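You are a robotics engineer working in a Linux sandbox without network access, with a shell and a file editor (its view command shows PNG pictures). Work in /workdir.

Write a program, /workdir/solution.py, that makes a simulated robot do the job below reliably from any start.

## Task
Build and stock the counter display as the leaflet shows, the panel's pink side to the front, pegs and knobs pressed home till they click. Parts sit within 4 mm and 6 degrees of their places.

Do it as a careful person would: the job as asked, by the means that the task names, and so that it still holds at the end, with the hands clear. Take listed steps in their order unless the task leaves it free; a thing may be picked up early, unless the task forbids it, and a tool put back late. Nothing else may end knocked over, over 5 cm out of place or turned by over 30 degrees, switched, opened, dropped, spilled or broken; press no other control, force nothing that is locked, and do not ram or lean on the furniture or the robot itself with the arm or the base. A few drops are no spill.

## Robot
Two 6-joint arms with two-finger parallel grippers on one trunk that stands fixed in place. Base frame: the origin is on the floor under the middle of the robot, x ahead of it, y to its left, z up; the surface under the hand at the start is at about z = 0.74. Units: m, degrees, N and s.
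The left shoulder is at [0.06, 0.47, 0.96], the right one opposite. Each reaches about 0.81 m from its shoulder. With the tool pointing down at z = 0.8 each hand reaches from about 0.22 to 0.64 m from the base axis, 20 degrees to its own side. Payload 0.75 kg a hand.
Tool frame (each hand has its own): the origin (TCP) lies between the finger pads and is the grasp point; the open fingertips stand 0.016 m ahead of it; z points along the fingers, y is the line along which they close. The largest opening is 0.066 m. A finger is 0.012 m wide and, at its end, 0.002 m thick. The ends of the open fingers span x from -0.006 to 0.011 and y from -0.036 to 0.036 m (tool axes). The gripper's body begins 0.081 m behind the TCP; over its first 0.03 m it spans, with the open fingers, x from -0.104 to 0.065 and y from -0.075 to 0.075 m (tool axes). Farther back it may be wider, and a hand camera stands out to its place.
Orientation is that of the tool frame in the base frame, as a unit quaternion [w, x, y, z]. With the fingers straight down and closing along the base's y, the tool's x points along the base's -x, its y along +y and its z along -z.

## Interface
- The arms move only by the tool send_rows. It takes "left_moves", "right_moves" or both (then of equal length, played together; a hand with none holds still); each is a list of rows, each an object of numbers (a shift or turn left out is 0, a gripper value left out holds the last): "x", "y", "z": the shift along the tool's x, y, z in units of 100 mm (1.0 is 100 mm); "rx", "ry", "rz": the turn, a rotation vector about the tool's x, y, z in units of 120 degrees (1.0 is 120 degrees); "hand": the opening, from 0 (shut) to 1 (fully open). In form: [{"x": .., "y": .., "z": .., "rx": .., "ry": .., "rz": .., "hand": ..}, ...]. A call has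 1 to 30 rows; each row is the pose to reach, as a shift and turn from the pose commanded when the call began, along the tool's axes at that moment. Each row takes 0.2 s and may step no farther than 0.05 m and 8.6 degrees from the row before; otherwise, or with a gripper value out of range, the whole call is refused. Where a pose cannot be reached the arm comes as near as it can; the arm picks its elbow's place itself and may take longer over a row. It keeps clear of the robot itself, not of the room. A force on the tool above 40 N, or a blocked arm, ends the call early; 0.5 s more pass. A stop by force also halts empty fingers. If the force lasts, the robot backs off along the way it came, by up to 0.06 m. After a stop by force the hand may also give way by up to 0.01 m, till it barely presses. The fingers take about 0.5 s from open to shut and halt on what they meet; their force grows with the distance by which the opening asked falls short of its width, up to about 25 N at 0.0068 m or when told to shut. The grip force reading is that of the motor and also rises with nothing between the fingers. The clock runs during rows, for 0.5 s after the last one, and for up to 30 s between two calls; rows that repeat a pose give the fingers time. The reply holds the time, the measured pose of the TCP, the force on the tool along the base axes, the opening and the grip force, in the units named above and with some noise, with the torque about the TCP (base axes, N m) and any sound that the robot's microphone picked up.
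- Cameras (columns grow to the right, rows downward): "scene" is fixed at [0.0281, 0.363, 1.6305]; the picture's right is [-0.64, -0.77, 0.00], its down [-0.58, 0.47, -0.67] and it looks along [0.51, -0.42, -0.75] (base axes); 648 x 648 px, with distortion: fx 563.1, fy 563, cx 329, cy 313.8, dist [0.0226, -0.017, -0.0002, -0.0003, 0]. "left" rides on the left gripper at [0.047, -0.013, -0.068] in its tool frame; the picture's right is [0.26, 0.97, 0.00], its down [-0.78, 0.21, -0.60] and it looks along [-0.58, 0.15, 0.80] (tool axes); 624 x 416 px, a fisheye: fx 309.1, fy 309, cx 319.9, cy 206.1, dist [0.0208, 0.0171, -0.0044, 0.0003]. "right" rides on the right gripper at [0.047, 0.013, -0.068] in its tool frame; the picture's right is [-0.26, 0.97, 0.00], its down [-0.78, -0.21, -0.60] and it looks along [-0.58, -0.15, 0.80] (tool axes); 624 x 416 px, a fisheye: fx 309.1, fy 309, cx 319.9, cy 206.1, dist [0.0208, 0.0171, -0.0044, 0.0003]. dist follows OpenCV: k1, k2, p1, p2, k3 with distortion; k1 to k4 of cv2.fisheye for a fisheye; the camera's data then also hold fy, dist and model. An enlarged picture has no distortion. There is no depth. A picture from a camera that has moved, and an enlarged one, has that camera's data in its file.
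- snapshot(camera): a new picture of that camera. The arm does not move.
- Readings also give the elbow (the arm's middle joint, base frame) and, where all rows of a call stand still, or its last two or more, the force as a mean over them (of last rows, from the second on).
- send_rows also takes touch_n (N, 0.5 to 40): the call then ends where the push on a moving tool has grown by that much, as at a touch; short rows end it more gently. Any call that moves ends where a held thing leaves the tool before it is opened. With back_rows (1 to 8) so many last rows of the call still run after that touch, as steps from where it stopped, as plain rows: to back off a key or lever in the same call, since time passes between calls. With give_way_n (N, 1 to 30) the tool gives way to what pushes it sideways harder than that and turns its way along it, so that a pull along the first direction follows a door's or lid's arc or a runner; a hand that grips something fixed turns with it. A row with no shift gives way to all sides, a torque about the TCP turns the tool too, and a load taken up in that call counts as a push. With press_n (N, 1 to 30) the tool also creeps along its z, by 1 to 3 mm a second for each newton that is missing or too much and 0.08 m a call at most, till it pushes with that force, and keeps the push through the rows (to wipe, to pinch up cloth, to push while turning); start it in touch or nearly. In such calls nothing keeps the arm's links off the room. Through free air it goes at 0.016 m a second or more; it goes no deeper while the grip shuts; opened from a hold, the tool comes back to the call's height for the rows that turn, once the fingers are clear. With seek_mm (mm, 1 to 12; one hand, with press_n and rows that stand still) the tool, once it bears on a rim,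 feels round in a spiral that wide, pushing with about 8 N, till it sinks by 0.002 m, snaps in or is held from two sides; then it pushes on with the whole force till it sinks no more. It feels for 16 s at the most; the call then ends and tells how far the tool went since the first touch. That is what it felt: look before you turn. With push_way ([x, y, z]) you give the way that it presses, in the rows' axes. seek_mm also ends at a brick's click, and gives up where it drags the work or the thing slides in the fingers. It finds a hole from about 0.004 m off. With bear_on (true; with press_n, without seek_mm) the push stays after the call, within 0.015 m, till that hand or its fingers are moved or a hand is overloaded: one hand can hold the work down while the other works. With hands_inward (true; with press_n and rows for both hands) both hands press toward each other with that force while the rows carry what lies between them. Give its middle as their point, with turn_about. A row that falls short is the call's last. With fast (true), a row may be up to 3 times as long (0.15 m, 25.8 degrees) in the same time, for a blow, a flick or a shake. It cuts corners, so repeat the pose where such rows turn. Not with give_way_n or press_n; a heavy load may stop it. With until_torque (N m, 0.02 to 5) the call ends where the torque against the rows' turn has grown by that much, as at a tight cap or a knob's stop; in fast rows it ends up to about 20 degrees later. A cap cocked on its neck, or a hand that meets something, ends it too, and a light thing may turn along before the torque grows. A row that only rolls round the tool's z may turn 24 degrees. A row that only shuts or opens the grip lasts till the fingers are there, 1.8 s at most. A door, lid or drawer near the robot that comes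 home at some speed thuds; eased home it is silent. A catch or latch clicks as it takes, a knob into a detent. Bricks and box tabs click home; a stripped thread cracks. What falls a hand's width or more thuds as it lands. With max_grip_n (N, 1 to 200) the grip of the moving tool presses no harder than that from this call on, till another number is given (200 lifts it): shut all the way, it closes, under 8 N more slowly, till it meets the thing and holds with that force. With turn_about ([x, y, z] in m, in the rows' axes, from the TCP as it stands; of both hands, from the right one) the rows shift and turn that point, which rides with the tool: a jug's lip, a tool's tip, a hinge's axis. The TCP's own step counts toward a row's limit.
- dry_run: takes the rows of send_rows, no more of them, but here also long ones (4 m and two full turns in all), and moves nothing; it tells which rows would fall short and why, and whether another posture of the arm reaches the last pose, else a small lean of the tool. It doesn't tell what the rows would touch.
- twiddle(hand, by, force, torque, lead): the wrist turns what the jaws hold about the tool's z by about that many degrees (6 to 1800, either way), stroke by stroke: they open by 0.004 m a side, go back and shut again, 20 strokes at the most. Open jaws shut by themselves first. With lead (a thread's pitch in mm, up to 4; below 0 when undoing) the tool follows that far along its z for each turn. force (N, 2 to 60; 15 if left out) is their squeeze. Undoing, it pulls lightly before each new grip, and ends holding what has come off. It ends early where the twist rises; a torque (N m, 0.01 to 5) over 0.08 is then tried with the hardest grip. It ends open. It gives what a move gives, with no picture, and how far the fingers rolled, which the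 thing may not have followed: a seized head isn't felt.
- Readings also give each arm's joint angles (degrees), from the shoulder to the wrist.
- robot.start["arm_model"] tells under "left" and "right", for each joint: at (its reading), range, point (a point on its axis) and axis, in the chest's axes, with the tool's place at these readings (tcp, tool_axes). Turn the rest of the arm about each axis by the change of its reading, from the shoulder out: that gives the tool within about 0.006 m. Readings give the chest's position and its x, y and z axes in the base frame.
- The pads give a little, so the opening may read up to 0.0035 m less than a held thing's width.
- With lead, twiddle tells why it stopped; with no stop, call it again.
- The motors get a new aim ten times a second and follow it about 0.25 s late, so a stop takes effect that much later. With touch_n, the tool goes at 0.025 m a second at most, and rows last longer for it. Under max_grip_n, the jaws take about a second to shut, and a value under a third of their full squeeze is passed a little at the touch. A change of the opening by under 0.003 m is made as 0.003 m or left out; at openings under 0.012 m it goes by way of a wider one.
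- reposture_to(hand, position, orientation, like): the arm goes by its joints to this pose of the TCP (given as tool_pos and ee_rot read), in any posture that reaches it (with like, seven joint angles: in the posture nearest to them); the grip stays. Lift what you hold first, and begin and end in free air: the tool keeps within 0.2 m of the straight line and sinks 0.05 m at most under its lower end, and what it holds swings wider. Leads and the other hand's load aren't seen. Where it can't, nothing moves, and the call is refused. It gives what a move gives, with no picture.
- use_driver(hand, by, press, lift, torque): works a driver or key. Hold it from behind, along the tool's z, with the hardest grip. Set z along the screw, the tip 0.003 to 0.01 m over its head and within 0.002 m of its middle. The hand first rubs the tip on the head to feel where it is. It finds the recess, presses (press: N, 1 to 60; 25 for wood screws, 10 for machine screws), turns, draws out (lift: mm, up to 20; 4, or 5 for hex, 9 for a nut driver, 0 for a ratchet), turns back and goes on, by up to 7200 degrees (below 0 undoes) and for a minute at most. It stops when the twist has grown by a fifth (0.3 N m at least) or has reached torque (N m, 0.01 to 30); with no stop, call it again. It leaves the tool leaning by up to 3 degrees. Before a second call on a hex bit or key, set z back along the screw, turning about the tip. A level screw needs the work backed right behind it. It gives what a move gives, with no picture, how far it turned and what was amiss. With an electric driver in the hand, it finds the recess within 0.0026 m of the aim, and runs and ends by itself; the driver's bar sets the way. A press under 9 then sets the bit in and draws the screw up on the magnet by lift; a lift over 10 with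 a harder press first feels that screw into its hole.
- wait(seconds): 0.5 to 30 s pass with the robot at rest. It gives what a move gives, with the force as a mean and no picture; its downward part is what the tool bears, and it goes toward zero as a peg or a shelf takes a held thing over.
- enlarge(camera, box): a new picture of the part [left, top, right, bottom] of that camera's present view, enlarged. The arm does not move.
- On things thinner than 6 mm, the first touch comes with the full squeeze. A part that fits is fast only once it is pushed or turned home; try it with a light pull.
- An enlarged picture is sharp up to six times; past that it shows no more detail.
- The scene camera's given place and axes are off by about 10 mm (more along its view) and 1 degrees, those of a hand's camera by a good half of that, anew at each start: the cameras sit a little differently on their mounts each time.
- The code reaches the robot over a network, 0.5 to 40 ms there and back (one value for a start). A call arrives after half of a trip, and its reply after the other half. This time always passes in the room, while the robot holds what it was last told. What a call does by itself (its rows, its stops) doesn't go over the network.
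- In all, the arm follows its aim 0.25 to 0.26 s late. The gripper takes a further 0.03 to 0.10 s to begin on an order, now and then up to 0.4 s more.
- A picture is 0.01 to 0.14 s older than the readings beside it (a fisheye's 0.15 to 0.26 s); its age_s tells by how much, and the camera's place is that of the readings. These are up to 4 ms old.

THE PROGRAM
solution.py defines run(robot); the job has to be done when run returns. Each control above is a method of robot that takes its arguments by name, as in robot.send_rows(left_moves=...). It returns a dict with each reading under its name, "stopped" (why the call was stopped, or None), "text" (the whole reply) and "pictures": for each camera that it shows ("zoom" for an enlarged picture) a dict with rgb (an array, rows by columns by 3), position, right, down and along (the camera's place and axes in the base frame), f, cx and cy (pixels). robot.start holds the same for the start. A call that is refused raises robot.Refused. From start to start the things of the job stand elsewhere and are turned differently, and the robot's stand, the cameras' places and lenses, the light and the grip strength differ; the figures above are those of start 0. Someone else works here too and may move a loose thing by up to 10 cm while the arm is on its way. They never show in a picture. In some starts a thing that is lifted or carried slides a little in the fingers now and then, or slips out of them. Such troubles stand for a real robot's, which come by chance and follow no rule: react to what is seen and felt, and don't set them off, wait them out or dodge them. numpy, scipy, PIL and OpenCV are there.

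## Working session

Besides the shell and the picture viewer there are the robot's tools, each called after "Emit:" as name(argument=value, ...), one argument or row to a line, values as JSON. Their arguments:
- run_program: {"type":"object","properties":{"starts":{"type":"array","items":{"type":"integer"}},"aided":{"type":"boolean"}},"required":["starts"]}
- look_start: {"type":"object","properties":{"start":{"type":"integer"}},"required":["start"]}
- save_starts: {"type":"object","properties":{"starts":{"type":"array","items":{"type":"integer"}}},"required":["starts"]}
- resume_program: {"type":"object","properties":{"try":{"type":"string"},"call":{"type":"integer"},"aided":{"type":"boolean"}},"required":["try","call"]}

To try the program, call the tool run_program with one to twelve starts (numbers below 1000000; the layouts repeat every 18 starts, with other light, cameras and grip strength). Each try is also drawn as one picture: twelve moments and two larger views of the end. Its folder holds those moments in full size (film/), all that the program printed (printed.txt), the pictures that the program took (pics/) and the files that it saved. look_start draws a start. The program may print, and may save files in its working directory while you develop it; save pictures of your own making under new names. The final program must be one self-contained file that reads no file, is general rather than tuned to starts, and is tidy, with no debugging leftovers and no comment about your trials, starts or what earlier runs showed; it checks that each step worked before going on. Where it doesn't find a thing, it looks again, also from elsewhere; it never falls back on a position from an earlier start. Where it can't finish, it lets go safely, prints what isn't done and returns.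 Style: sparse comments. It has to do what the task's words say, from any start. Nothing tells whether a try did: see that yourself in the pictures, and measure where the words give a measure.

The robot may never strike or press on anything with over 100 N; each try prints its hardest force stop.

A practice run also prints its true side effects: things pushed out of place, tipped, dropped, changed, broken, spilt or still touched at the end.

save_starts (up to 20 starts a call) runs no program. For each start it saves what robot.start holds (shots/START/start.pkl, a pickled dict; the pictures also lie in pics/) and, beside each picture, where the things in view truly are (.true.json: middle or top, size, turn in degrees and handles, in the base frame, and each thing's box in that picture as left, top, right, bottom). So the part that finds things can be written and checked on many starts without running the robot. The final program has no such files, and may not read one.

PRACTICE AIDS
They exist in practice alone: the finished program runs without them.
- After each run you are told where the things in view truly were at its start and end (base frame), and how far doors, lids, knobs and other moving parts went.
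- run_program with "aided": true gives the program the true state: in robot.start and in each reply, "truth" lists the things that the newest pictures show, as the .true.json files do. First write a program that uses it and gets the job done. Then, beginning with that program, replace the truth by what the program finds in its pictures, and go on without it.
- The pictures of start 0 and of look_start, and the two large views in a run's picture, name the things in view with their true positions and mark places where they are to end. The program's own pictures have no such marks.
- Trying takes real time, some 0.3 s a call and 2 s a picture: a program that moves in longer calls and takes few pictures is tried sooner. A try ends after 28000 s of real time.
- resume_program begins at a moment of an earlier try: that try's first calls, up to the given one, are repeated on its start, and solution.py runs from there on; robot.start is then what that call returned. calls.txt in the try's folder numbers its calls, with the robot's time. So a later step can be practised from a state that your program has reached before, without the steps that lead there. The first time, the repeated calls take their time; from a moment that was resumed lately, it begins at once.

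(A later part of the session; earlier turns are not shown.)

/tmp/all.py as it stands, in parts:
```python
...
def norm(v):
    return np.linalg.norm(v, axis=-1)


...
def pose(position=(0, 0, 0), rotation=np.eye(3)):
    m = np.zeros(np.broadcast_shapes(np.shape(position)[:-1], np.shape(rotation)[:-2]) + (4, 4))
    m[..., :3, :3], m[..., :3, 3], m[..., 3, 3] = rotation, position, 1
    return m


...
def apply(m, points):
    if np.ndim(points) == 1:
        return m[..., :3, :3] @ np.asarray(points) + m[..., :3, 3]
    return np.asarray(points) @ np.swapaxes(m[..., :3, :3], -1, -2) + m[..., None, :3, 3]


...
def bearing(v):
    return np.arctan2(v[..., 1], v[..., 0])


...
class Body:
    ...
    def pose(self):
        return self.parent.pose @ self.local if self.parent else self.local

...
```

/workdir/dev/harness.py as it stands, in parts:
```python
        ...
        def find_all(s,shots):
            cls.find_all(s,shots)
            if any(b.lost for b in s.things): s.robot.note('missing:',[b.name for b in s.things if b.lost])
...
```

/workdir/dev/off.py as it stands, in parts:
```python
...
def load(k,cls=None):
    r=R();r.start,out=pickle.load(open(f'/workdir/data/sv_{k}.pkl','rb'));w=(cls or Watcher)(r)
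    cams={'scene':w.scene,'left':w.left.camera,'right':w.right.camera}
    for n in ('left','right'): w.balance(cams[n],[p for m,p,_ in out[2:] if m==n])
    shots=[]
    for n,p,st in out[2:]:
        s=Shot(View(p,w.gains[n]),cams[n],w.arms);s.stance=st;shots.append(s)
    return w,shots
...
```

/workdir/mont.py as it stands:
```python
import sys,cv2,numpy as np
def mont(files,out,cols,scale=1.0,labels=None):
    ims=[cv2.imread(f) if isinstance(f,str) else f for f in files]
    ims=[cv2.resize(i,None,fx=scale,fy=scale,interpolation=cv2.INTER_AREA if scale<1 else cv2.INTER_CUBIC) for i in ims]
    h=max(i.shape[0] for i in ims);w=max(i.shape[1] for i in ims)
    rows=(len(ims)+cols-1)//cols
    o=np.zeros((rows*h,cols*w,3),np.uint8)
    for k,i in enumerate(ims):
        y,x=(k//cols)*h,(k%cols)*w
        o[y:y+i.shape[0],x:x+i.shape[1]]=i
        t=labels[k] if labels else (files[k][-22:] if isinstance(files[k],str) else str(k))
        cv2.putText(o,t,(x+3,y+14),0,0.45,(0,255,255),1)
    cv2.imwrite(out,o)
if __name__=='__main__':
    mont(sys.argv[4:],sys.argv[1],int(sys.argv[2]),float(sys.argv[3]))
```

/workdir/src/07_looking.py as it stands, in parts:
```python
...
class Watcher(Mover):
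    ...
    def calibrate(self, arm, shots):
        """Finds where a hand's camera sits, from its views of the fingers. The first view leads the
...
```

```bash
cd /workdir; cat src/12_build.py
```

```text
# ---------------------------------------------------------------- building the display

SLOT_DEPTH, SLOT_SWING = 0.014, 0.8 * DEG / MM
TRIES = 8


def post_grasps():
    """Grasps from either side of a post, and a bonus for low ones across the plain faces."""
    height, tilt = grid(np.arange(-150, -9, 20), np.arange(-70, 71, 10) * DEG).T
    grasps, bonus = [], []
    for closing, along, lead, toll in ((Y, X, 3, 0), (X, Y, 7, 0.3)):
        ways = np.outer(np.sin(tilt), along) - np.outer(np.cos(tilt), Z)
        points = 3.85 * X + np.outer(height, Z) + np.outer(lead * np.sign(tilt), along)
        grasps.append(pinches(points * MM, closing, ways))
        bonus.append(np.tile(-4 * MM * height - toll, 2))
    return np.concatenate(grasps), np.concatenate(bonus)


def sheet_grasps(places, depth, most):
    """Pinches on a sheet's top edge. Where the sheet is too far away, the fingers lean across it and it swings
    in line with them as it leaves its rack. Gives the grasps before and after that, and their bonus."""
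    u, tilt, swing = grid(places, np.arange(-44, 45, 4) * DEG, np.arange(0, most + 1, 1.5) * DEG).T
    ways = np.outer(np.sin(tilt), X) - np.outer(np.cos(tilt), Z)
    tips = (np.outer(u, X) - depth * Z) * MM
    held = pinches(tips, Y, ways)
    wedge = 5 * np.cos(swing) + (depth / np.cos(tilt) + 5 * abs(np.tan(tilt))) * np.sin(swing)
    closings = np.outer(np.cos(swing), Y) - np.sin(swing)[:, None] * ways
    taken = pinches(tips + (wedge[:, None] / 2 * closings - 2.5 * Y) * MM, closings,
                    np.cos(swing)[:, None] * ways + np.outer(np.sin(swing), Y))
    return taken, held, np.tile(-15 * swing - tilt ** 2 - 0.02 * abs(u), 2)


def peg_grasps(lean):
    """Fingers across the middle of the rod, where they fit between the rails of its rack."""
    tilt, roll = grid(np.arange(-10, 31, 5) * DEG, np.arange(-16, 17, 8) * DEG).T
    ways = np.outer(np.sin(tilt), Z) - np.outer(np.cos(tilt), Y)
    grasps = pinches((np.outer(3.0 * np.tan(tilt), Z) - (0, 3.0, 23.4)) * MM, X, ways)
    return pose(rotation=spin(2, np.tile(roll, 2))) @ grasps, np.tile(-3 * (tilt - lean) ** 2 - 4 * roll ** 2, 2)


def brace_poses(u):
    """Shut fingertips against the panel's back near a hole, and a bonus for those nearest to it."""
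    aside, lean, back, roll = grid((-48, -36, -24, -14, 0, 14, 24), np.arange(30, 81, 10) * DEG,
                                   np.arange(12, 50, 6) * DEG, np.arange(0, 360, 22.5) * DEG).T
    ways = np.cos(back)[:, None] * (np.outer(np.sin(lean), X) - np.outer(np.cos(lean), Z)) - np.outer(np.sin(back), Y)
    tips = np.outer(u + aside, X) + 2.5 * Y - np.outer(HOLE_DROP + 13 * (aside == 0), Z)
    poses = frame(tips * MM, ways, Y) @ pose(rotation=spin(2, roll)) @ pose(-TIP)
    fingers = np.vstack([FINGER, FINGER * [1, -1, 1, 1]])
    pierced = panel_shape().box((u - 5, u + 5), (0, 5.5), (-HOLE_DROP - 5, 5 - HOLE_DROP))
    sunk = fingers[:, 3] - pierced.distance(apply(poses, fingers[:, :3]))
    at_tip = sunk[:, fingers[:, 2] > 0.01].max(1)
    fair = sunk.max(1) < at_tip + 0.0003
    return shifted(poses, np.outer(at_tip, Y))[fair], -0.012 * abs(aside[fair])


def card_grasps():
    """Pinches on a card's faces, beside its hole."""
    side, tilt = grid((-1, 1), np.arange(-10, 56, 5) * DEG).T
    ways = -np.outer(side * np.sin(tilt), X) - np.outer(np.cos(tilt), Z)
    return pinches((np.outer(side, 16 * X) + 3 * Z) * MM, Y, ways), np.tile(-tilt ** 2, 2)


def round_hold(part):
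    """The grasps by which a tub or a knob can be put in its place, the opening for them, and its thickness."""
    return (round_grasps(-18, 0, 50), *TUB[:2]) if part.kind == "tub" else (round_grasps(-1.5, 4, 100), *KNOB[:2])


def from_height(height, toward=np.zeros(3)):
    """Rates the directions to a camera by their rise, and by how they agree with another one."""
    return lambda ways: ways @ toward - 6 * (ways[:, 2] - height) ** 2


class Builder(Fitter):
    """The steps of the leaflet."""

    def take_stock(self):
        self.survey()
        self.tell_ends(self.pegs, (0, 0, -23), Y, PEG_DOUBT)
        self.tell_ends(self.posts, (TENON_X, 0, 0), Z, POST_DOUBT)
        for parts in (self.posts, self.pegs, self.knobs):
            parts.sort(key=lambda part: -part.position[1])
        for part in self.things:
            part.origin = part.pose

    def fit_of(self, part):
        """Where and how a part goes into the display."""
        if part in self.posts:
            side = (-1, 1)[self.posts.index(part)]
            seat = pose((side * (SOCKET_U + TENON_X), SOCKET_V, POST_HEIGHT), spin(2, np.pi * (side > 0)))
            return Fit(part, [self.base], seat, -Z, TENON_LENGTH, 3.5, (TENON_X, 0, -POST_HEIGHT - TENON_LENGTH))
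        if part in self.pegs:
            seat = frame((HOLES[self.pegs.index(part)], -2.5, -HOLE_DROP), Y, Z)
            return Fit(part, [self.panel], seat, Y, STUB, -2.5, (0, 0, STUB),
                       rolls=range(-60, 61, 15), sway=0.004, capture=0.0012)
        if part in self.cards:
            hosts = [self.panel, self.pegs[self.cards.index(part)]]
            return Hook(part, hosts, pose(-CARD_OUT * Y), Y, PEG_LENGTH - CARD_OUT, 9, (0, 0, 0), sway=0.002)
        if part in self.knobs:
            return Fit(part, [self.posts[self.knobs.index(part)]], pose(KNOB_FLAT * Z), -Z, DOWEL, 1.5,
                       (0, 0, -KNOB_FLAT), rolls=range(0, 360, 20), sway=0.001, capture=0.002)
        if part in self.tubs:
            seat = pose((WELLS[self.tubs.index(part)], WELL_V, TUB_HEIGHT - WELL_DEPTH))
            return Fit(part, [self.base], seat, -Z, WELL_DEPTH, 4, (0, 0, -TUB_HEIGHT), rolls=range(0, 360, 20))
        bottom, height = (0, PANEL_HEIGHT) if part is self.panel else (PANEL_HEIGHT, HEADER_HEIGHT)
        return Grooves(part, [*self.posts, self.base], pose((0, 0, bottom + height - POST_HEIGHT)), -Z,
                       POST_HEIGHT - bottom, 4.5, (-136, 0, -height), (136, 0, -height), spare=0.012)

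    def handy(self, part):
        """Whether a tub or a knob will be easy to take to its place when the display stands."""
        before, (grasps, opening, _) = self.belief.save(), round_hold(part)
        try:
            for other in (*self.posts, self.panel, *self.pegs, *self.cards, self.header):
                other.put(self.fit_of(other).home, variances(0, 0), self.base)
            with hidden([body for body in self.loose_parts() if body is not part]):
                self.choose(part, grasps, steepness(part, grasps), opening, 0.045 * Z, *self.fit_of(part).span(0.03),
                            least=-1.5 - part.pose[2, 2])
            return True
        except NoHold:
            return False
        finally:
            self.belief.restore(before)

    def make_ready(self):
        """Moves the tubs and knobs that would be hard to get at later."""
        for part in self.loose_parts():
            for moves in range(4):
                self.orient(part)
                if moves and part.pose[2, 2] > 0.9 or self.handy(part):
                    break
                with contextlib.suppress(NoHold):
                    self.set_aside(part)

    def stand_post(self, post):
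        fit = self.fit_of(post)
        arm = self.fetch(fit, *post_grasps(), 0.038, 0.023, 0.07, 0.054, level(2, 0.7, 0.5, 0.5))
        fit.spare = 0.012
        self.present(arm, fit, 0.05, from_height(0.5))
        self.enter(arm, fit, 0.8 * MM, True)
        self.drive(arm, fit, (1, 4, 8))
        self.leave(arm, fit, variances(0.2, 0.15))

    def draw_out(self, arm, foot, most):
        """Pulls a sheet up and along its slot. As the slot lets it lean further, the wrist draws its top back, so
        that it is nearly in line with the fingers when it comes free. The outstretched elbow stays as it is."""
        start, name = arm.tool.pose, arm.load.name
        swings = pose(TIP) @ pose(rotation=spin(0, np.arange(-30, 30, 0.1) * DEG)) @ pose(-TIP)
        along = -0.9 * (start[:3, 2] @ foot[:3, 0]) * foot[:3, 0]
        upright, height, lean = start, 0.0, 0.0
        for _ in range(40):
            rise = (apply(arm.tool.pose, TIP) - apply(upright, TIP))[2]
            if rise > (3.4 if arm.width < 0.0055 else 5) * SLOT_DEPTH:
                return
            height = min(height + (0.002 if rise < 1.3 * SLOT_DEPTH else 0.007), rise + 0.028)
            lean = np.clip(SLOT_SWING * (rise - 0.004), lean, most)
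            upright = foot @ turn(lean * X) @ inv(foot) @ start
            q = arm.solve(shifted(upright @ swings, rise * Z + min(rise + 0.002, 1.6 * SLOT_DEPTH) * along))[0]
            q = q[abs(q[:, 2] - arm.joints[2]).argmin()]
            way = np.sign(q - arm.joints) * (abs(q - arm.joints) > HARDLY)
            q[2], way[1:3] = arm.joints[2], (-1, -0.55)
            pull = 1.0 + 450 * (height - rise)
            self.send(arm, [arm.rest(q) + way * arm.play(q) + arm.give(q, pull * Z)])
            print("  > pull", round(pull, 1), round(lean / DEG, 1), fmt((apply(arm.tool.pose, TIP) - apply(start, TIP)) / MM), arm.width, fmt(arm.wrench[:3], 0))
            self.check_hold(arm)
        self.line(arm, start, 0.006)
        self.release(arm)
        raise Trouble(f"the {name} did not come up")

    def take_sheet(self, sheet, fit):
        """Tips a sheet towards the robot if it leans away, pinches it and draws it out of its rack."""
        taken, held, bonus = sheet_grasps((-20, -10, 0, 10, 20), 11.5, 45)
        top, opening = pose(-fit.points[0, 2] * Z), 0.05
        rest, most = (3 * DEG, 11 * DEG) if sheet is self.panel else (1 * DEG, 0)
        for _ in range(3):
            foot = standing(*apply(sheet.pose, -top[:3, 3]), bearing(sheet.pose[:3, 0]))
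            lean = min(offset(foot, sheet.pose)[3] + 0.008 / top[2, 3], rest)
            near, goal = (foot @ turn(angle * X) @ top for angle in (lean, rest))
            arm, grasp, k = self.choose_with_room(sheet, inv(sheet.pose) @ near @ taken, bonus, opening,
                                                  0.03 * Z - 0.2 * top[2, 3] * foot[:3, 1], *fit.span(0.04), held)
            self.approach(arm, sheet, grasp, opening, level(2, 0.5, 0.3, 0.5), None, 1.3 * MM)
            self.clasp(arm, sheet, grasp, 0.005, 0.025)
            if norm((goal - near)[:3, 3]) < 0.004:
                break
            self.line(arm, shifted(arm.tool.pose, (goal - near)[:3, 3]), 0.006)
            self.release(arm)
            sheet.put(goal, variances(np.array([2, 1, 1]), np.array([3, 0.2, 0.5])), about=foot)
            if self.sight(arm.camera, sheet) < 0.5:
                raise Lost(sheet)
        else:
            raise Trouble(f"the {sheet.name} leans away")
        self.draw_out(arm, foot, most)
        sheet.local = inv(held[k])
        self.shake(arm, 2, 3)
        self.report(fit, "taken")

    def slide_sheet(self, sheet):
        fit = self.fit_of(sheet)
        if not (self.holder(sheet) or fit.engaged()):
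            self.take_sheet(sheet, fit)
        _, grasps, bonus = sheet_grasps((-20, 0, 20), 11.5, 0)
        arm = self.fetch(fit, grasps, bonus, 0.02, 0.005, 0.05, 0.026, variances(1, 0.5))
        fit.spare *= 2.5
        self.present(arm, fit, 0.026, from_height(0.35, -self.base.pose[:3, 1]), 0.2, 0.3)
        self.enter(arm, fit, 1.0 * MM, False)
        self.drive(arm, fit, (1, 3, 6), 2 * MM)
        self.leave(arm, fit, variances(0.4, 0.2), 0.02)

    def right_panel(self):
        """Notes that the panel, left alone, stands upright again."""
        foot = self.base.pose @ pose(SOCKET_V * MM * Y)
        self.panel.put(foot @ pose(PANEL_HEIGHT * MM * Z), variances(np.array([1, 0.4, 0.2]), np.array([0.5, 0.1, 0.2])),
                       self.base, foot)

    def best_brace(self, arm, poses, bonus):
        """Of the poses behind the panel, the one that suits an arm best, and its score."""
        tools = self.panel.pose @ poses
        hover = shifted(backed(tools, STAND_OFF), 0.008 * self.panel.pose[:3, 1])
        palms = self.panel.shape.distance(apply(poses, arm.palm[:, :3])) - arm.palm[:, 3]
        score = self.fitness(arm, np.stack([hover, tools], 1), 0, [self.panel, self.other(arm).load],
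                             np.where(palms.min(1) > 0.012, bonus, -np.inf), 300, False)
        return poses[score.argmax()], score.max()

    def brace(self, arm, poses, bonus):
        """Sets the shut fingertips against the back of the panel."""
        grasp, score = self.best_brace(arm, poses, bonus)
        if np.isinf(score):
            raise Trouble("no way to hold against the peg")
        print("GRASP brace", fmt(apply(grasp, TIP) / MM), fmt(grasp[:3, 2], 2), round(score, 2))
        self.travel(arm, backed(self.panel.pose @ shifted(grasp, 0.008 * Y), STAND_OFF), hand=0)
        for distance in (STAND_OFF, 0.018):
            self.line(arm, backed(self.panel.pose @ shifted(grasp, 0.008 * Y), distance))
            self.sight(arm.camera, self.panel)
        self.line(arm, self.panel.pose @ shifted(grasp, 0.006 * Y), 0.008)
        self.ease(arm, self.panel.pose @ shifted(grasp, 0.003 * Y))
        self.ease(arm, self.panel.pose @ grasp, 0.002, -2 * self.panel.pose[:3, 1], 0)
        print("  > braced", twist(offset(self.panel.pose @ grasp @ pose(TIP), arm.tool.pose @ pose(TIP))), fmt(arm.joints / DEG, 0))

    def plant_peg(self, peg):
        fit, u = self.fit_of(peg), HOLES[self.pegs.index(peg)]
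        grasps = peg_grasps((22 if u == HOLES[-1] else 10) * DEG)
        arm = self.fetch(fit, *grasps, 0.024, 0.010, 0.03, 0.02, variances(np.array([1.5, 0.7, 2.5]), np.array([0.7, 2, 0])), 0.04,
                         np.outer((1.2, -1.2, 2.4, -2.4), MM * Z))
        other, braces, now, scores = self.other(arm), brace_poses(u), arm.joints, []
        for arm.joints in arm.solve(fit.span(0)[0] @ inv(peg.local))[0]:
            scores.append(self.best_brace(other, *braces)[1])
        arm.joints = now
        self.present(arm, fit, 0.02, from_height(0.25, self.base.pose[:3, :3] @ (-2, -2, 0)), bonus=np.array(scores))
        self.enter(arm, fit, 0.6 * MM, True)
        self.brace(other, *braces)
        clicked = self.press(arm, fit, 22, other)
        self.line(other, backed(shifted(other.tool.pose, 0.008 * fit.forward), STAND_OFF))
        self.right_panel()
        if not clicked:
            raise Trouble("the peg does not click")
        self.leave(arm, fit, variances(0.2, 0.8), eyes=[arm, other], leeway=3.5 * MM)

    def hang_card(self, card):
        fit = self.fit_of(card)
        arm = self.fetch(fit, *card_grasps(), 0.017, 0.002, 0.035, 0.02, level(1.5, 2, 2, 0.5), 0.05)
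        self.present(arm, fit, 0.02, from_height(0.25, self.base.pose[:3, :3] @ (-1.5, -2.5, 0)))
        self.enter(arm, fit, 0.9 * MM, False)
        for _ in range(5):
            self.ease(arm, fit.tool(-fit.depth))
            self.shake(arm, 0.4, 0.7)
            self.compare(arm, fit, 0.05)
            if abs(fit.short()) < 1.0 * MM:
                break
        fit.seat[2, 3] -= CARD_SAG * MM
        self.ease(arm, fit.tool(-fit.depth))
        self.right_panel()
        self.leave(arm, fit, variances(0.7, 3), 0.012, leeway=3 * MM)

    def fetch_round(self, fit):
        """Takes a tub or a knob up, first turning it over if no grasp suits both it and its place."""
        part, (grasps, opening, thickness) = fit.part, round_hold(fit.part)
        for _ in range(4):
            self.orient(part)
            with contextlib.suppress(NoHold):
                return self.fetch(fit, grasps, steepness(part, grasps), opening, thickness, 0.045, 0.03, variances(2, 0), 0.04)
            self.set_aside(part)
        raise Trouble(f"the {part.name} can't be brought the right way up")

    def cap_post(self, knob):
        fit = self.fit_of(knob)
        arm = self.fetch_round(fit)
        self.present(arm, fit, 0.02, from_height(0.1), 0.12, 0.24)
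        self.enter(arm, fit, 0.8 * MM, True)
        if not self.press(arm, fit, 24):
            raise Trouble("the knob does not click")
        self.leave(arm, fit, variances(0.2, 0.5), leeway=3.5 * MM)

    def place_tub(self, tub):
        fit = self.fit_of(tub)
        arm = self.fetch_round(fit)
        self.present(arm, fit, 0.02, from_height(0.5, -self.base.pose[:3, 1]), 0.14, 0.28)
        self.enter(arm, fit, 0.9 * MM, False)
        self.drive(arm, fit, (1, 3), 3 * MM)
        self.leave(arm, fit, variances(0.7, 0.5))

    def steps(self):
        """Each step's name and method. A part is named by its list and number, since the first step sorts them."""
        def on(method, parts, k=0):
            return lambda: method(parts[k])

        return [("finding the parts", self.take_stock), ("placing the base", self.bring_base),
                ("making ready", self.make_ready),
                ("right post", on(self.stand_post, self.posts, 1)), ("left post", on(self.stand_post, self.posts)),
                ("panel", on(self.slide_sheet, [self.panel])),
                *((f"peg {k + 1}", on(self.plant_peg, self.pegs, k)) for k in range(4)),
                *((card.name, on(self.hang_card, [card])) for card in self.cards),
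                ("header", on(self.slide_sheet, [self.header])),
                ("left knob", on(self.cap_post, self.knobs)), ("right knob", on(self.cap_post, self.knobs, 1)),
                *((tub.name, on(self.place_tub, [tub])) for tub in self.tubs),
                ("last look", self.inspect), ("drawing back", self.withdraw)]

    def inspect(self):
        """Looks the finished display over from the front, and tells of any part that isn't at its place."""
        middle, shares = apply(self.base.pose, (0, 0.02, 0.09)), {}
        for arm in self.arms:
            self.park(self.other(arm))
            side = unit(self.base.pose[:3, :3] @ (-0.5 * arm.sign, -1, 0.9))
            self.travel(arm, self.vantage(arm, middle, lambda ways: 6 * ways @ side, 0.24, 0.34), hand=OPENING)
            for shot in (self.shoot(arm.camera), self.shoot(arm.camera, middle + 0.07 * arm.sign * Y, 0.11)):
                for part in (self.base, *self.mounted()):
                    if found := self.study(shot, part, 0.4):
                        shares[part] = max(shares.get(part, 0), found[0])
        print("  > last", [round(share, 2) for share in shares.values()])
        for part, share in shares.items():
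            if share < 0.4:
                print(f"the {part.name} is not seen at its place")

    def withdraw(self):
        for arm in self.arms:
            self.park(arm)

    def recover(self, regrasp):
        """Draws the load out of any fit, finds what is lost, and brings the base back if it has been moved."""
        for arm in self.arms:
            with contextlib.suppress(Lost):
                self.check_hold(arm)
            if arm.load and arm.way_out is not None:
                self.line(arm, arm.way_out, 0.006)
            arm.way_out = None
            if regrasp and arm.load and arm.load.kind in ("peg", "knob", "tub"):
                self.lay_down(arm)
        for body in self.things:
            if body.lost and body.origin is not None:
                self.search(body)
        if self.base_brought and not self.base_placed(1.3):
            self.withdraw()
            with contextlib.suppress(NoHold):
                self.bring_base()

    def persist(self, step):
        """Does a step, and sets things right and tries again where it goes wrong."""
        for attempt in range(TRIES):
            try:
                if attempt:
                    self.recover(attempt % 3 == 0)
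                return step()
            except (Trouble, self.robot.Refused) as trouble:
                print(trouble)
        raise Trouble(f"given up after {TRIES} tries")

    def let_go(self):
        """Puts down what the hands hold, and draws them back."""
        for arm in self.arms:
            with contextlib.suppress(Trouble, self.robot.Refused):
                if arm.load and arm.way_out is not None:
                    self.line(arm, arm.way_out, 0.006)
                if arm.load:
                    self.lay_down(arm)
        for arm in self.arms:
            with contextlib.suppress(Trouble, self.robot.Refused):
                if arm.load:
                    self.release(arm)
                self.park(arm)


def run(robot):
    builder = Builder(robot)
    steps = builder.steps()
    for done, (_, step) in enumerate(steps):
        try:
            builder.persist(step)
        except Trouble as trouble:
            builder.let_go()
            print(f"Stopped ({trouble}). Not done:", ", ".join(name for name, _ in steps[done:]))
            return
    print("All steps of the leaflet are done.")
```

```bash
cd /workdir; cat dev/off.py dev/t11.py dev/dry.py; ls data/sv_*
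```

```text
from lib import *
class R: pass
def truth(k):
    out={}
    for f in glob.glob(f'/workdir/shots/{k}/pics/*.true.json'):
        for t in json.load(open(f))['things']:
            c=t.get('middle',t.get('centre'));out[(t['name'],tuple(np.round(c,2)))]=t
    return list(out.values())
def load(k,cls=None):
    r=R();r.start,out=pickle.load(open(f'/workdir/data/sv_{k}.pkl','rb'));w=(cls or Watcher)(r)
    cams={'scene':w.scene,'left':w.left.camera,'right':w.right.camera}
    for n in ('left','right'): w.balance(cams[n],[p for m,p,_ in out[2:] if m==n])
    shots=[]
    for n,p,st in out[2:]:
        s=Shot(View(p,w.gains[n]),cams[n],w.arms);s.stance=st;shots.append(s)
    return w,shots
def show(ch,sc=1): return cv2.resize(cv2.cvtColor((255*np.clip(ch,0,1))[::-1,::-1].astype(np.uint8),cv2.COLOR_GRAY2BGR),None,fx=sc,fy=sc)
from dry import *
import dry as D
def go(k,work=None,verbose=False):
    if work is not None: lib.WORK[:2]=work
    w=dry_world(k,Builder);T=truth(k)
    for parts in (w.posts,w.pegs,w.knobs): parts.sort(key=lambda p:-p.position[1])
    for b in w.knobs:
        t=min((t for t in T if 'knob' in t['name']),key=lambda t:norm(t['centre']-b.position)) if k!=16 else None
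        if t: b.local=pose(t['centre'],spin(2,(t['yaw']-90)*DEG)@spin(1,t['tilt']*DEG))
    def orient(knob):
        if knob in w.knobs: knob.shape=knob_shape()
    w.orient=orient
    out=[]
    def pr(*a):
        if a[0] in('GRASP','GRASP brace'): out.append('%s:%s'%(str(a[1])[:6] if a[0]=='GRASP' else 'brace',a[-1]))
        elif a[0]=='  > braced': out.append('J3=%s'%a[-1].split()[2])
        elif isinstance(a[0],Exception): out.append('!!'+str(a[0]))
    lib.print=pr
    def stroke(arm,grasp,wall,states): w.base.local=base_pose(states[-1]);out.append('stroke')
    w.stroke=stroke
    def draw_out(arm,foot,most): arm.joints=arm.solve(shifted(arm.tool.pose,(-.01,0,.05)))[0]
    w.draw_out=draw_out
    old=w.leave
    def leave(arm,fit,*a,**k): out.append('@%s%d'%(arm.side[0],arm.joints[2]/DEG));old(arm,fit,*a,**k)
    w.leave=leave
    def sd(arm,target):
        b=arm.load;Builder.set_down(w,arm,target);b.local=target
    w.set_down=sd
    def press(arm,fit,*a): arm.joints=arm.solve(fit.tool(-fit.depth))[0];return True
    w.press=press
    for name,f,*a in w.steps()[1:]:
        t0=time.time();out.append('| '+name.split()[0][:5])
        try: w.persist(f,*a)
        except Trouble as e:
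            out.append('FAILED');import copy;c=copy.copy(w);c.__dict__={k:v for k,v in vars(w).items() if not callable(v)};c.__class__=Builder;c.robot=None;pickle.dump((c,0),open('/workdir/runs/dryfail%d.pkl'%k,'wb'));break
    print(k,work,' '.join(out),flush=True)
if __name__=='__main__':
    lib.TRIES=2
    for a in sys.argv[1:]:
        k,*wk=a.split(',');go(int(k),[float(v) for v in wk] or None)
from d9 import *
from harness import fmt,twist,reshape,where
import traceback,lib
def dry(cls):
    class Dry(cls):
        rows=0;calls=0;pics=0;worst=9
        def send(s,arm,commands,hand=None,**o):
            s.calls+=1;s.rows+=len(commands)
            if hand is not None: arm.width=hand if hand>0 else getattr(s,'_thick',.01)
            return True
        def follow(s,arm,path,*a,**k):
            cls.follow(s,arm,path,*a,**k);arm.drift*=0;arm.joints=np.array(path[-1]);arm.command=arm.flange(arm.rest(arm.joints));return True
        def ease(s,arm,goal,*a,**k): arm.joints=arm.solve(goal)[0];s.calls+=1;return True
        def press(s,*a): return True
        def resume(s,arm): arm.calls=0
        def settle(s,arm,goal,*a,**k): arm.joints=arm.solve(goal)[0];return True
        def shoot(s,camera,target=None,radius=None): s.pics+=1;return Shot(None,camera,s.arms)
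        def study(s,shot,body,least=.5): return .9,100
        def clasp(s,arm,body,grasp,thickness,*a,**k): s._thick=thickness;return cls.clasp(s,arm,body,grasp,thickness,*a,**k)
    return Dry
def dry_world(k,cls):
    w=world(k,dry(cls));reshape(w);lib.print=lambda *a,**k:None
    for a in w.arms: a.joints=a.solve(aim((0.27,0.45*a.sign,1.07),0,5*DEG))[0]
    return w
def cp(name,cls):
    job,n=pickle.load(open('/workdir/runs/'+name+'.pkl','rb'));job.__class__=dry(cls);reshape(job)
    lib.print=lambda *a,**k:print(*a) if str(a[0]).startswith(('GRASP','no ','the ')) else None
    return job
class _R:
    class Refused(Exception): pass
_dw,_cp=dry_world,cp
def dry_world(k,cls):
    w=_dw(k,cls);w.robot=_R;return w
def cp(name,cls):
    w=_cp(name,cls);w.robot=_R;return w
data/sv_0.pkl
data/sv_1.pkl
data/sv_11.pkl
data/sv_14.pkl
data/sv_16.pkl
data/sv_18.pkl
data/sv_20.pkl
data/sv_21.pkl
data/sv_23.pkl
data/sv_24.pkl
data/sv_26.pkl
data/sv_28.pkl
data/sv_30.pkl
data/sv_36.pkl
data/sv_37.pkl
data/sv_4.pkl
data/sv_40.pkl
data/sv_43.pkl
data/sv_45.pkl
data/sv_47.pkl
data/sv_49.pkl
data/sv_50.pkl
data/sv_51.pkl
data/sv_52.pkl
data/sv_53.pkl
data/sv_54.pkl
data/sv_56.pkl
data/sv_57.pkl
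data/sv_59.pkl
data/sv_6.pkl
data/sv_60.pkl
data/sv_61.pkl
data/sv_62.pkl
data/sv_64.pkl
data/sv_66.pkl
data/sv_9.pkl
```

```bash
cd /workdir; cat > dev/w1.py <<'E'
from off import *
import lib
from harness import fmt,twist
lib.fmt=fmt;lib.twist=twist
lib.print=lambda *a:None
for k in map(int,sys.argv[1:]):
    w,shots=load(k,Builder);t=time.time()
    for arm in w.arms: w.calibrate(arm,[s for s in shots if s.camera is arm.camera])
    w.find_all(shots)
    e=[apply(p.pose,TENON_X*MM*X) for p in w.posts]
    print(k,[b.name for b in w.things if b.lost],[b.name[:4] for b in w.fixtures],'row',round(bearing(e[1]-e[0])/DEG,1),round(norm(e[1]-e[0])/MM,1),[round(bearing(p.pose[:3,0])/DEG,1) for p in w.posts],round(time.time()-t),flush=True)
E
export OMP_NUM_THREADS=1; (./py w1.py 52 53 57 54 > /tmp/a.txt 2>&1 &) ; ./py w1.py 51 56 59 60; sleep 5; cat /tmp/a.txt
```

```text
51 [] ['shee', 'post', 'card', 'peg ', 'leaf', 'knob'] row 89.9 70.3 [np.float64(179.7), np.float64(179.9)] 13
56 [] ['shee', 'post', 'card', 'peg ', 'leaf', 'knob'] row -90.2 69.8 [np.float64(-179.9), np.float64(-179.4)] 14
59 [] ['shee', 'post', 'card', 'peg ', 'leaf', 'knob'] row 89.8 70.3 [np.float64(-179.9), np.float64(-179.9)] 14
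60 [] ['shee', 'post', 'card', 'peg ', 'leaf', 'knob'] row 89.5 70.1 [np.float64(179.7), np.float64(-180.0)] 17
52 [] ['shee', 'post', 'card', 'peg ', 'leaf', 'knob'] row -90.1 69.7 [np.float64(179.5), np.float64(179.8)] 14
53 [] ['shee', 'post', 'card', 'peg ', 'leaf', 'knob'] row -90.4 70.1 [np.float64(179.1), np.float64(179.6)] 14
57 [] ['shee', 'post', 'card', 'peg ', 'leaf', 'knob'] row -90.8 70.1 [np.float64(179.3), np.float64(179.4)] 15
54 [] ['shee', 'post', 'card', 'peg ', 'leaf', 'knob'] row -91.1 70.2 [np.float64(178.5), np.float64(178.9)] 15
```

```bash
cd /workdir; cat src/10_base.py
```

```text
# ---------------------------------------------------------------- bringing the base within reach

WORK = np.array([0.34, 0.012, -90 * DEG])  # where both arms reach all of the display
DRAG, DRAG_RADIUS = 13.0, 0.094  # the table's friction on the base, and its mean lever
LATTICE = np.array([0.015, 0.015, 7.5 * DEG])
# For tubs and knobs: the opening, the thickness, and the ways to set them down (tilts and height), the better first.
TUB = 0.056, 0.041, (((0,), TUB_HEIGHT), ((-90, 90), 21))
KNOB = 0.042, 0.0275, (((0,), KNOB_FLAT), ((-93, 93), 13.7))


def round_grasps(centre, beyond, most):
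    """Grasps across a round thing, leaned from its axis by up to `most` degrees. The fingertips reach
    `beyond` the point of its axis at the height `centre`."""
    azimuth, tilt = grid(np.arange(0, 180, 12) * DEG, np.arange(-most, most + 1, 10) * DEG).T
    ways = leaning(azimuth, tilt)
    return pinches((centre * Z + beyond * ways) * MM, heading(azimuth + np.pi / 2), ways)


def steepness(body, grasps):
    """A bonus for grasps that come from above, and along a round thing's axis."""
    return -(body.pose @ grasps)[:, 2, 2] - 0.5 * grasps[:, 2, 2] - 1.5


def base_handles():
    """Pinches on the walls of the wells and sockets: a tool pose in the base's frame, the wall's thickness, a toll."""
    walls = [((u, WELL_V, -7.5), Y, 31, (-36, -20, 0, 20, 36), 0) for u in (-37.5, 37.5)]
    walls += [((u, -68.5, -7.5), X, 13, (-36, -20, 0, 20, 36), 0) for u in WELLS[::2]]
    walls += [((u, SOCKET_V, -4.5), Y, 15.3, (-18, 18), 4) for u in (-157.4, 157.4)]
    for point, along, width, tilts, toll in walls:
        for tilt in np.array(tilts) * DEG:
            for grasp in pinches((np.array([point]) - along * point[2] * np.sin(tilt) * (0.5 if toll else 1)) * MM,
                                 np.cross(along, Z), along * np.sin(tilt) - Z * np.cos(tilt)):
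                yield grasp, width * MM, toll + 3 * (1 - np.cos(tilt))


def base_pose(state):
    return pose(state * [1, 1, 0] + (TABLE + BASE_HEIGHT * MM) * Z, spin(2, state[..., 2]))


def state_of(place):
    return np.r_[place[:2, 3], bearing(place[:3, 0])]


def drag_wrench(move, lever):
    """The force and the torque at a handle, `lever` away from the middle, for a move (x, y, yaw) of the base."""
    scale = DRAG / norm(move * [1, 1, DRAG_RADIUS])[..., None]
    force = scale * move * [1, 1, 0]
    return force, scale * move * [0, 0, DRAG_RADIUS ** 2] - np.cross(lever * [1, 1, 0], force)


@contextlib.contextmanager
def hidden(bodies):
    """Leaves the bodies out of what is known of the room for a while."""
    for body in bodies:
        body.known = False
    try:
        yield
    finally:
        for body in bodies:
            body.known = True


class Dragger(Handler):
    """Clears the way, and slides and turns the base to where it can be built on."""

    base_brought = False

    def base_state(self):
        return state_of(self.base.pose)

    def mounted(self):
        return [body for body in self.things if body.rides_on(self.base)]

    def base_lattice(self):
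        """The cells, states and room of the free places for the base; the first is where it stands."""
        cells = grid(np.arange(-26, 12), np.arange(-16, 17), np.arange(48))
        cells = cells[np.argsort(cells.any(1), kind="stable")]
        states = self.base_state() + cells * LATTICE
        inside = (abs(states[:, :2] - (0.5, -0.05)) < (0.2, 0.16)).all(1) | (abs(cells[:, :2]) < 2).all(1)
        cells, states = cells[inside], states[inside]
        rim = np.array([(u, v, -30) for u, v in grid(np.linspace(-165, 165, 23), np.linspace(-75, 75, 11))
                        if abs(u) == 165 or abs(v) == 75]) * MM
        flat = grid(MAP_X, MAP_Y, [TABLE + 0.004])[:, None]
        chart = self.gaps(flat, 0.0, [self.base, *self.tubs, *self.knobs, *self.mounted()], floor=-1).reshape(len(MAP_X), -1)
        room = []
        for some in np.array_split(states, 40):
            at = ((apply(base_pose(some), rim)[..., :2] - (MAP_X[0], MAP_Y[0])) / CELL).astype(np.float32)
            room += list(cv2.remap(chart.astype(np.float32), at[..., 1], at[..., 0], cv2.INTER_LINEAR).min(1))
        free = np.array(room) > min(0.012, room[0] - 0.002)
        return cells[free], states[free], np.array(room)[free]

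    def base_way(self, pinch_torque):
        """The cheapest chain of strokes (arm, grasp, wall, states) that brings the base to its place."""
        cells, states, room = self.base_lattice()
        moves = np.array([m for m in grid(*[(-1, 0, 1)] * 3) if m.any()])
        lengths = norm(moves * [1, 1, 0.8]).astype(np.float32)
        index = np.full((60, 60, 48), len(cells))
        index[tuple(cells.T)] = np.arange(len(cells))
        after = np.array([index[tuple(((cells + m) % index.shape).T)] for m in moves])
        options, tolls, torques = [], [], []
        others = [body for body in self.things + self.fixtures if body not in self.mounted()]
        for arm, (grasp, wall, toll) in itertools.product(self.arms, base_handles()):
            hand = arm.hand_beads(wall + 0.013)
            near = apply(self.base.pose @ np.array([grasp, backed(grasp, STAND_OFF)]), hand[:, :3])
            if arm.load or self.gaps(near, hand[:, 3], others, floor=-1).min() < 0.008:
                continue
            tools = base_pose(states) @ grasp
            fits = (arm.solve(tools)[1] > 0.1) & (apply(tools, arm.palm[-8:, :3])[..., 0].min(1) > PLATFORM_X + 0.01)
            fits[fits] = arm.solve(backed(tools[fits], STAND_OFF))[1] > 0.04
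            if fits.any():
                lever = spin(2, states[0, 2] + np.arange(48) * LATTICE[2]) @ grasp[:3, 3]
                torque = abs(drag_wrench(moves[:, None] * LATTICE, lever)[1][..., 2])
                options.append((arm, grasp, wall))
                torques.append(np.where(torque < pinch_torque, 2 * torque, np.inf))
                tolls.append(np.where(fits, 1 + 0.02 / np.clip(room, 0.003, 0.05) + toll, np.inf))
        if not options:
            return None
        tolls, torques = np.array(tolls, np.float32), np.array(torques, np.float32)
        away = norm(np.column_stack([states[:, :2] - WORK[:2], wrap(states[:, 2] - WORK[2])]) / LATTICE)
        barred = np.column_stack([np.where(np.isinf(tolls), tolls, 0), np.full(len(options), np.inf, np.float32)])
        left = barred + np.r_[np.where(away < 1.8, 8 * away, np.inf), 0].astype(np.float32)
        for _ in range(150):
            before = left.copy()
            for m, length in enumerate(lengths):
                onward = length * (tolls + torques[:, m, cells[:, 2]]) + left[:, after[m]]
                np.minimum(left[:, :-1], onward, out=left[:, :-1])
            np.minimum(left, left.min(0) + barred + 18, out=left)
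            if (before == left).all():
                break
        strokes, node = [], 0
        while np.isfinite(left[:, node].min()):
            k = left[:, node].argmin()
            way = [states[node]]
            while True:
                onward = lengths * (tolls[k, node] + torques[k, :, cells[node, 2]]) + left[k, after[:, node]]
                if onward.min() > left[k, node] + 1e-3:
                    break
                way.append(way[-1] + moves[onward.argmin()] * LATTICE)
                node = after[onward.argmin(), node]
            if away[node] < 1.8 and left[:, node].min() > 8 * away[node] - 1e-3:
                goal = np.r_[WORK[:2], way[-1][2] + wrap(WORK[2] - way[-1][2])]
                return strokes + [(*options[k], np.array(way[:max(1, len(way) - 1)] + [goal]))]
            strokes.append((*options[k], np.array(way)))

    def free_places(self, body, swept=None):
        """Some places on the table near a loose part that are free, and off the way whose distance `swept` tells."""
        places = grid(np.arange(0.26, 0.47, 0.02), np.arange(-0.54, 0.39, 0.02), [TABLE + 0.004])
        room = self.gaps(places[:, None], 0.0, [body], most=0.07, floor=-1)
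        room = np.minimum(room, swept(places) - 0.01) if swept else room
        places = places[room > min(0.06, room.max() - 0.01)]
        before_pegs = np.array([apply(peg.pose, -0.13 * Z) for peg in self.pegs])
        places = places[np.argsort(norm(places - body.position) + 0.3 * (cdist(places, before_pegs).min(1) < 0.07))[:48:6]]
        return places - 0.004 * Z

    def set_aside(self, body, swept=None, choose=None):
        """Stands a tub or a knob at a free place or, failing that, lays it there on its side, or as it lay."""
        tub, choose = body in self.tubs, choose or self.choose_with_room
        opening, thickness, rests = TUB if tub else KNOB
        self.orient(body)
        grasps = round_grasps(-18, 0, 50 if body.pose[2, 2] > 0.9 else 160) if tub else round_grasps(-1.5, 4, 160)
        unrolled = pose(rotation=spin(2, np.pi / 2 - bearing(grasps[:, :3, 1]))) @ grasps
        ways = [([pose(height * MM * Z, spin(1, tilt * DEG)) for tilt in tilts], unrolled) for tilts, height in rests]
        for rests, held in ways + [([pose((body.position[2] - TABLE) * Z, body.pose[:3, :3])], grasps)]:
            targets = np.array([standing(*place, yaw) @ rest for place in self.free_places(body, swept)
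                                for yaw in np.arange(0, 360, 30) * DEG for rest in rests])
            with contextlib.suppress(NoHold):
                arm, grasp, k = choose(body, grasps, steepness(body, grasps), opening, 0.045 * Z, targets, 0.04 * Z, held)
                self.approach(arm, body, grasp, opening, variances(2.5, 0), 0.04)
                self.clasp(arm, body, grasp, thickness)
                self.lift(arm, 0.045 * Z)
                targets = targets @ held[k] @ inv(grasp)
                nearness = -2 * norm(targets[:, :3, 3] - body.position)
                return self.set_down(arm, self.best_target(arm, targets, 0.04 * Z, nearness))
        raise NoHold(f"no way to move the {body.name}")

    def lay_down(self, arm):
        """Puts the load on the table or, if it can't lie there, back where it was taken from."""
        part, rests = arm.load, []
        if part.kind in LYING:
            rolls = range(0, 360, 30) if part.kind in ("peg", "tub") else LYING[part.kind][4]
            rests = [lying(part.kind, roll) for roll in rolls]
        if part.kind in ("tub", "knob"):
            rests += [pose((TUB_HEIGHT if part.kind == "tub" else KNOB_FLAT) * MM * Z)]
        if part.kind == "knob":
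            rests += [pose(13.7 * MM * Z, spin(1, 93 * DEG) @ spin(2, roll * DEG)) for roll in range(0, 360, 30)]
        targets = np.array([pose(place, spin(2, yaw)) @ rest for place in self.free_places(part)
                            for yaw in np.arange(0, 360, 30) * DEG for rest in rests] + [part.origin])
        room = self.gaps(apply(targets, part.beads[:, :3]), 0.0, [part], floor=-1)
        bonus = np.r_[np.where(room > 0.015, targets[:, 2, 2], -np.inf)[:-1], -9]
        self.set_down(arm, self.best_target(arm, targets, 0.04 * Z, bonus))
        part.lost = True

    def loose_parts(self):
        return [body for body in self.tubs + self.knobs if body.known and not body.parent]

    def choose_with_room(self, part, grasps, bonus, opening, lift, *rest):
        """Chooses a grasp, and first moves loose parts aside if they leave none."""
        with contextlib.suppress(NoHold):
            return self.choose(part, grasps, bonus, opening, lift, *rest)
        loose = [body for body in self.loose_parts() if body is not part]
        with hidden(loose):
            arm, grasp, _ = self.choose(part, grasps, bonus, opening, lift, *rest)
        centres, radii = arm.beads(arm.solve(self.pick_stations(part, grasp, lift))[0], opening)

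        def swept(points):
            return np.min([cdist(points + 0.02 * Z, station) - radii for station in centres], (0, 2))

        for body in loose:
            if swept(body.position[None] - 0.03 * Z)[0] < 0.035:
                self.set_aside(body, swept, self.choose)
        return self.choose(part, grasps, bonus, opening, lift, *rest)

    def stroke(self, arm, grasp, wall, states):
        """Pinches a wall of the base and leads the base through the states, as long as it follows."""
        self.approach(arm, self.base, grasp, wall + 0.013, level(2, 1))
        self.clasp(arm, self.base, grasp, wall + 0.002)
        self.base.attach(None)
        arm.load, aimed = None, states[0]
        states[1:-1] = (states[:-2] + 2 * states[1:-1] + states[2:]) / 4
        for leg in np.array_split(states[1:], int(np.ceil((len(states) - 1) / 3))) + [states[-1:]] * 2:
            now = self.base_state()
            now[2] = aimed[2] + wrap(now[2] - aimed[2])
            slid = state_of(inv(base_pose(now)) @ arm.tool.pose @ inv(grasp))
            if abs(slid[2]) > 14 * DEG or arm.width < 0.6 * wall or norm((now - states[-1]) / LATTICE) < 0.4:
                break
            held, way = standing(*slid[:2], 0, slid[2]) @ grasp, np.vstack([now, leg])
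            way = np.array([np.interp(np.arange(0, len(leg) + 0.1, 0.5), range(len(way)), column) for column in way.T]).T
            places, aimed = base_pose(way[1:]), leg[-1]
            wrench = np.hstack(drag_wrench(np.diff(way, axis=0), (places @ held - places)[:, :3, 3])) - [0, 0, 1.5, 0, 0, 0]
            went = self.follow(arm, arm.solve(places @ held)[0], wrench)
            place = base_pose(state_of(arm.tool.pose @ inv(held)))
            self.base.put(place, level(2.5, 7, 0.3, 0.5), about=pose(apply(place @ grasp, TIP)))
            seen = self.sight(arm.camera, self.base) > 0.5
            print("LEG", went, seen, np.round((self.base_state() - aimed)[:2] / MM), round(wrap(self.base_state() - aimed)[2] / DEG, 1), np.round(slid / [MM, MM, DEG], 1), arm.width, arm.wrench[:3])
            if not (went and seen):
                break
        self.relax(arm)
        self.release(arm)
        self.base.loosen(level(2, 2))
        if self.sight(arm.camera, self.base) < 0.5:
            raise Lost(self.base)

    def base_placed(self, leniency=1):
        miss = self.base_state() - WORK
        return norm(miss[:2]) < 0.013 * leniency and abs(wrap(miss[2])) < 4 * DEG * leniency

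    def bring_base(self):
        for _ in range(20):
            if self.base_placed():
                self.base_brought = True
                return
            strokes = self.base_way(0.4) or self.base_way(0.9)
            if not strokes:
                break
            places = base_pose(np.vstack([stroke[-1] for stroke in strokes]))

            def swept(points):
                return self.base.shape.distance(apply(inv(places), points)).min(0)

            in_way = [body for body in self.loose_parts() if swept(body.position[None] - 0.01 * Z)[0] < 0.045]
            if in_way:
                self.set_aside(in_way[RNG.integers(len(in_way))], swept)
            else:
                self.stroke(*strokes[0])
        raise NoHold("no way to bring the base within reach")
```

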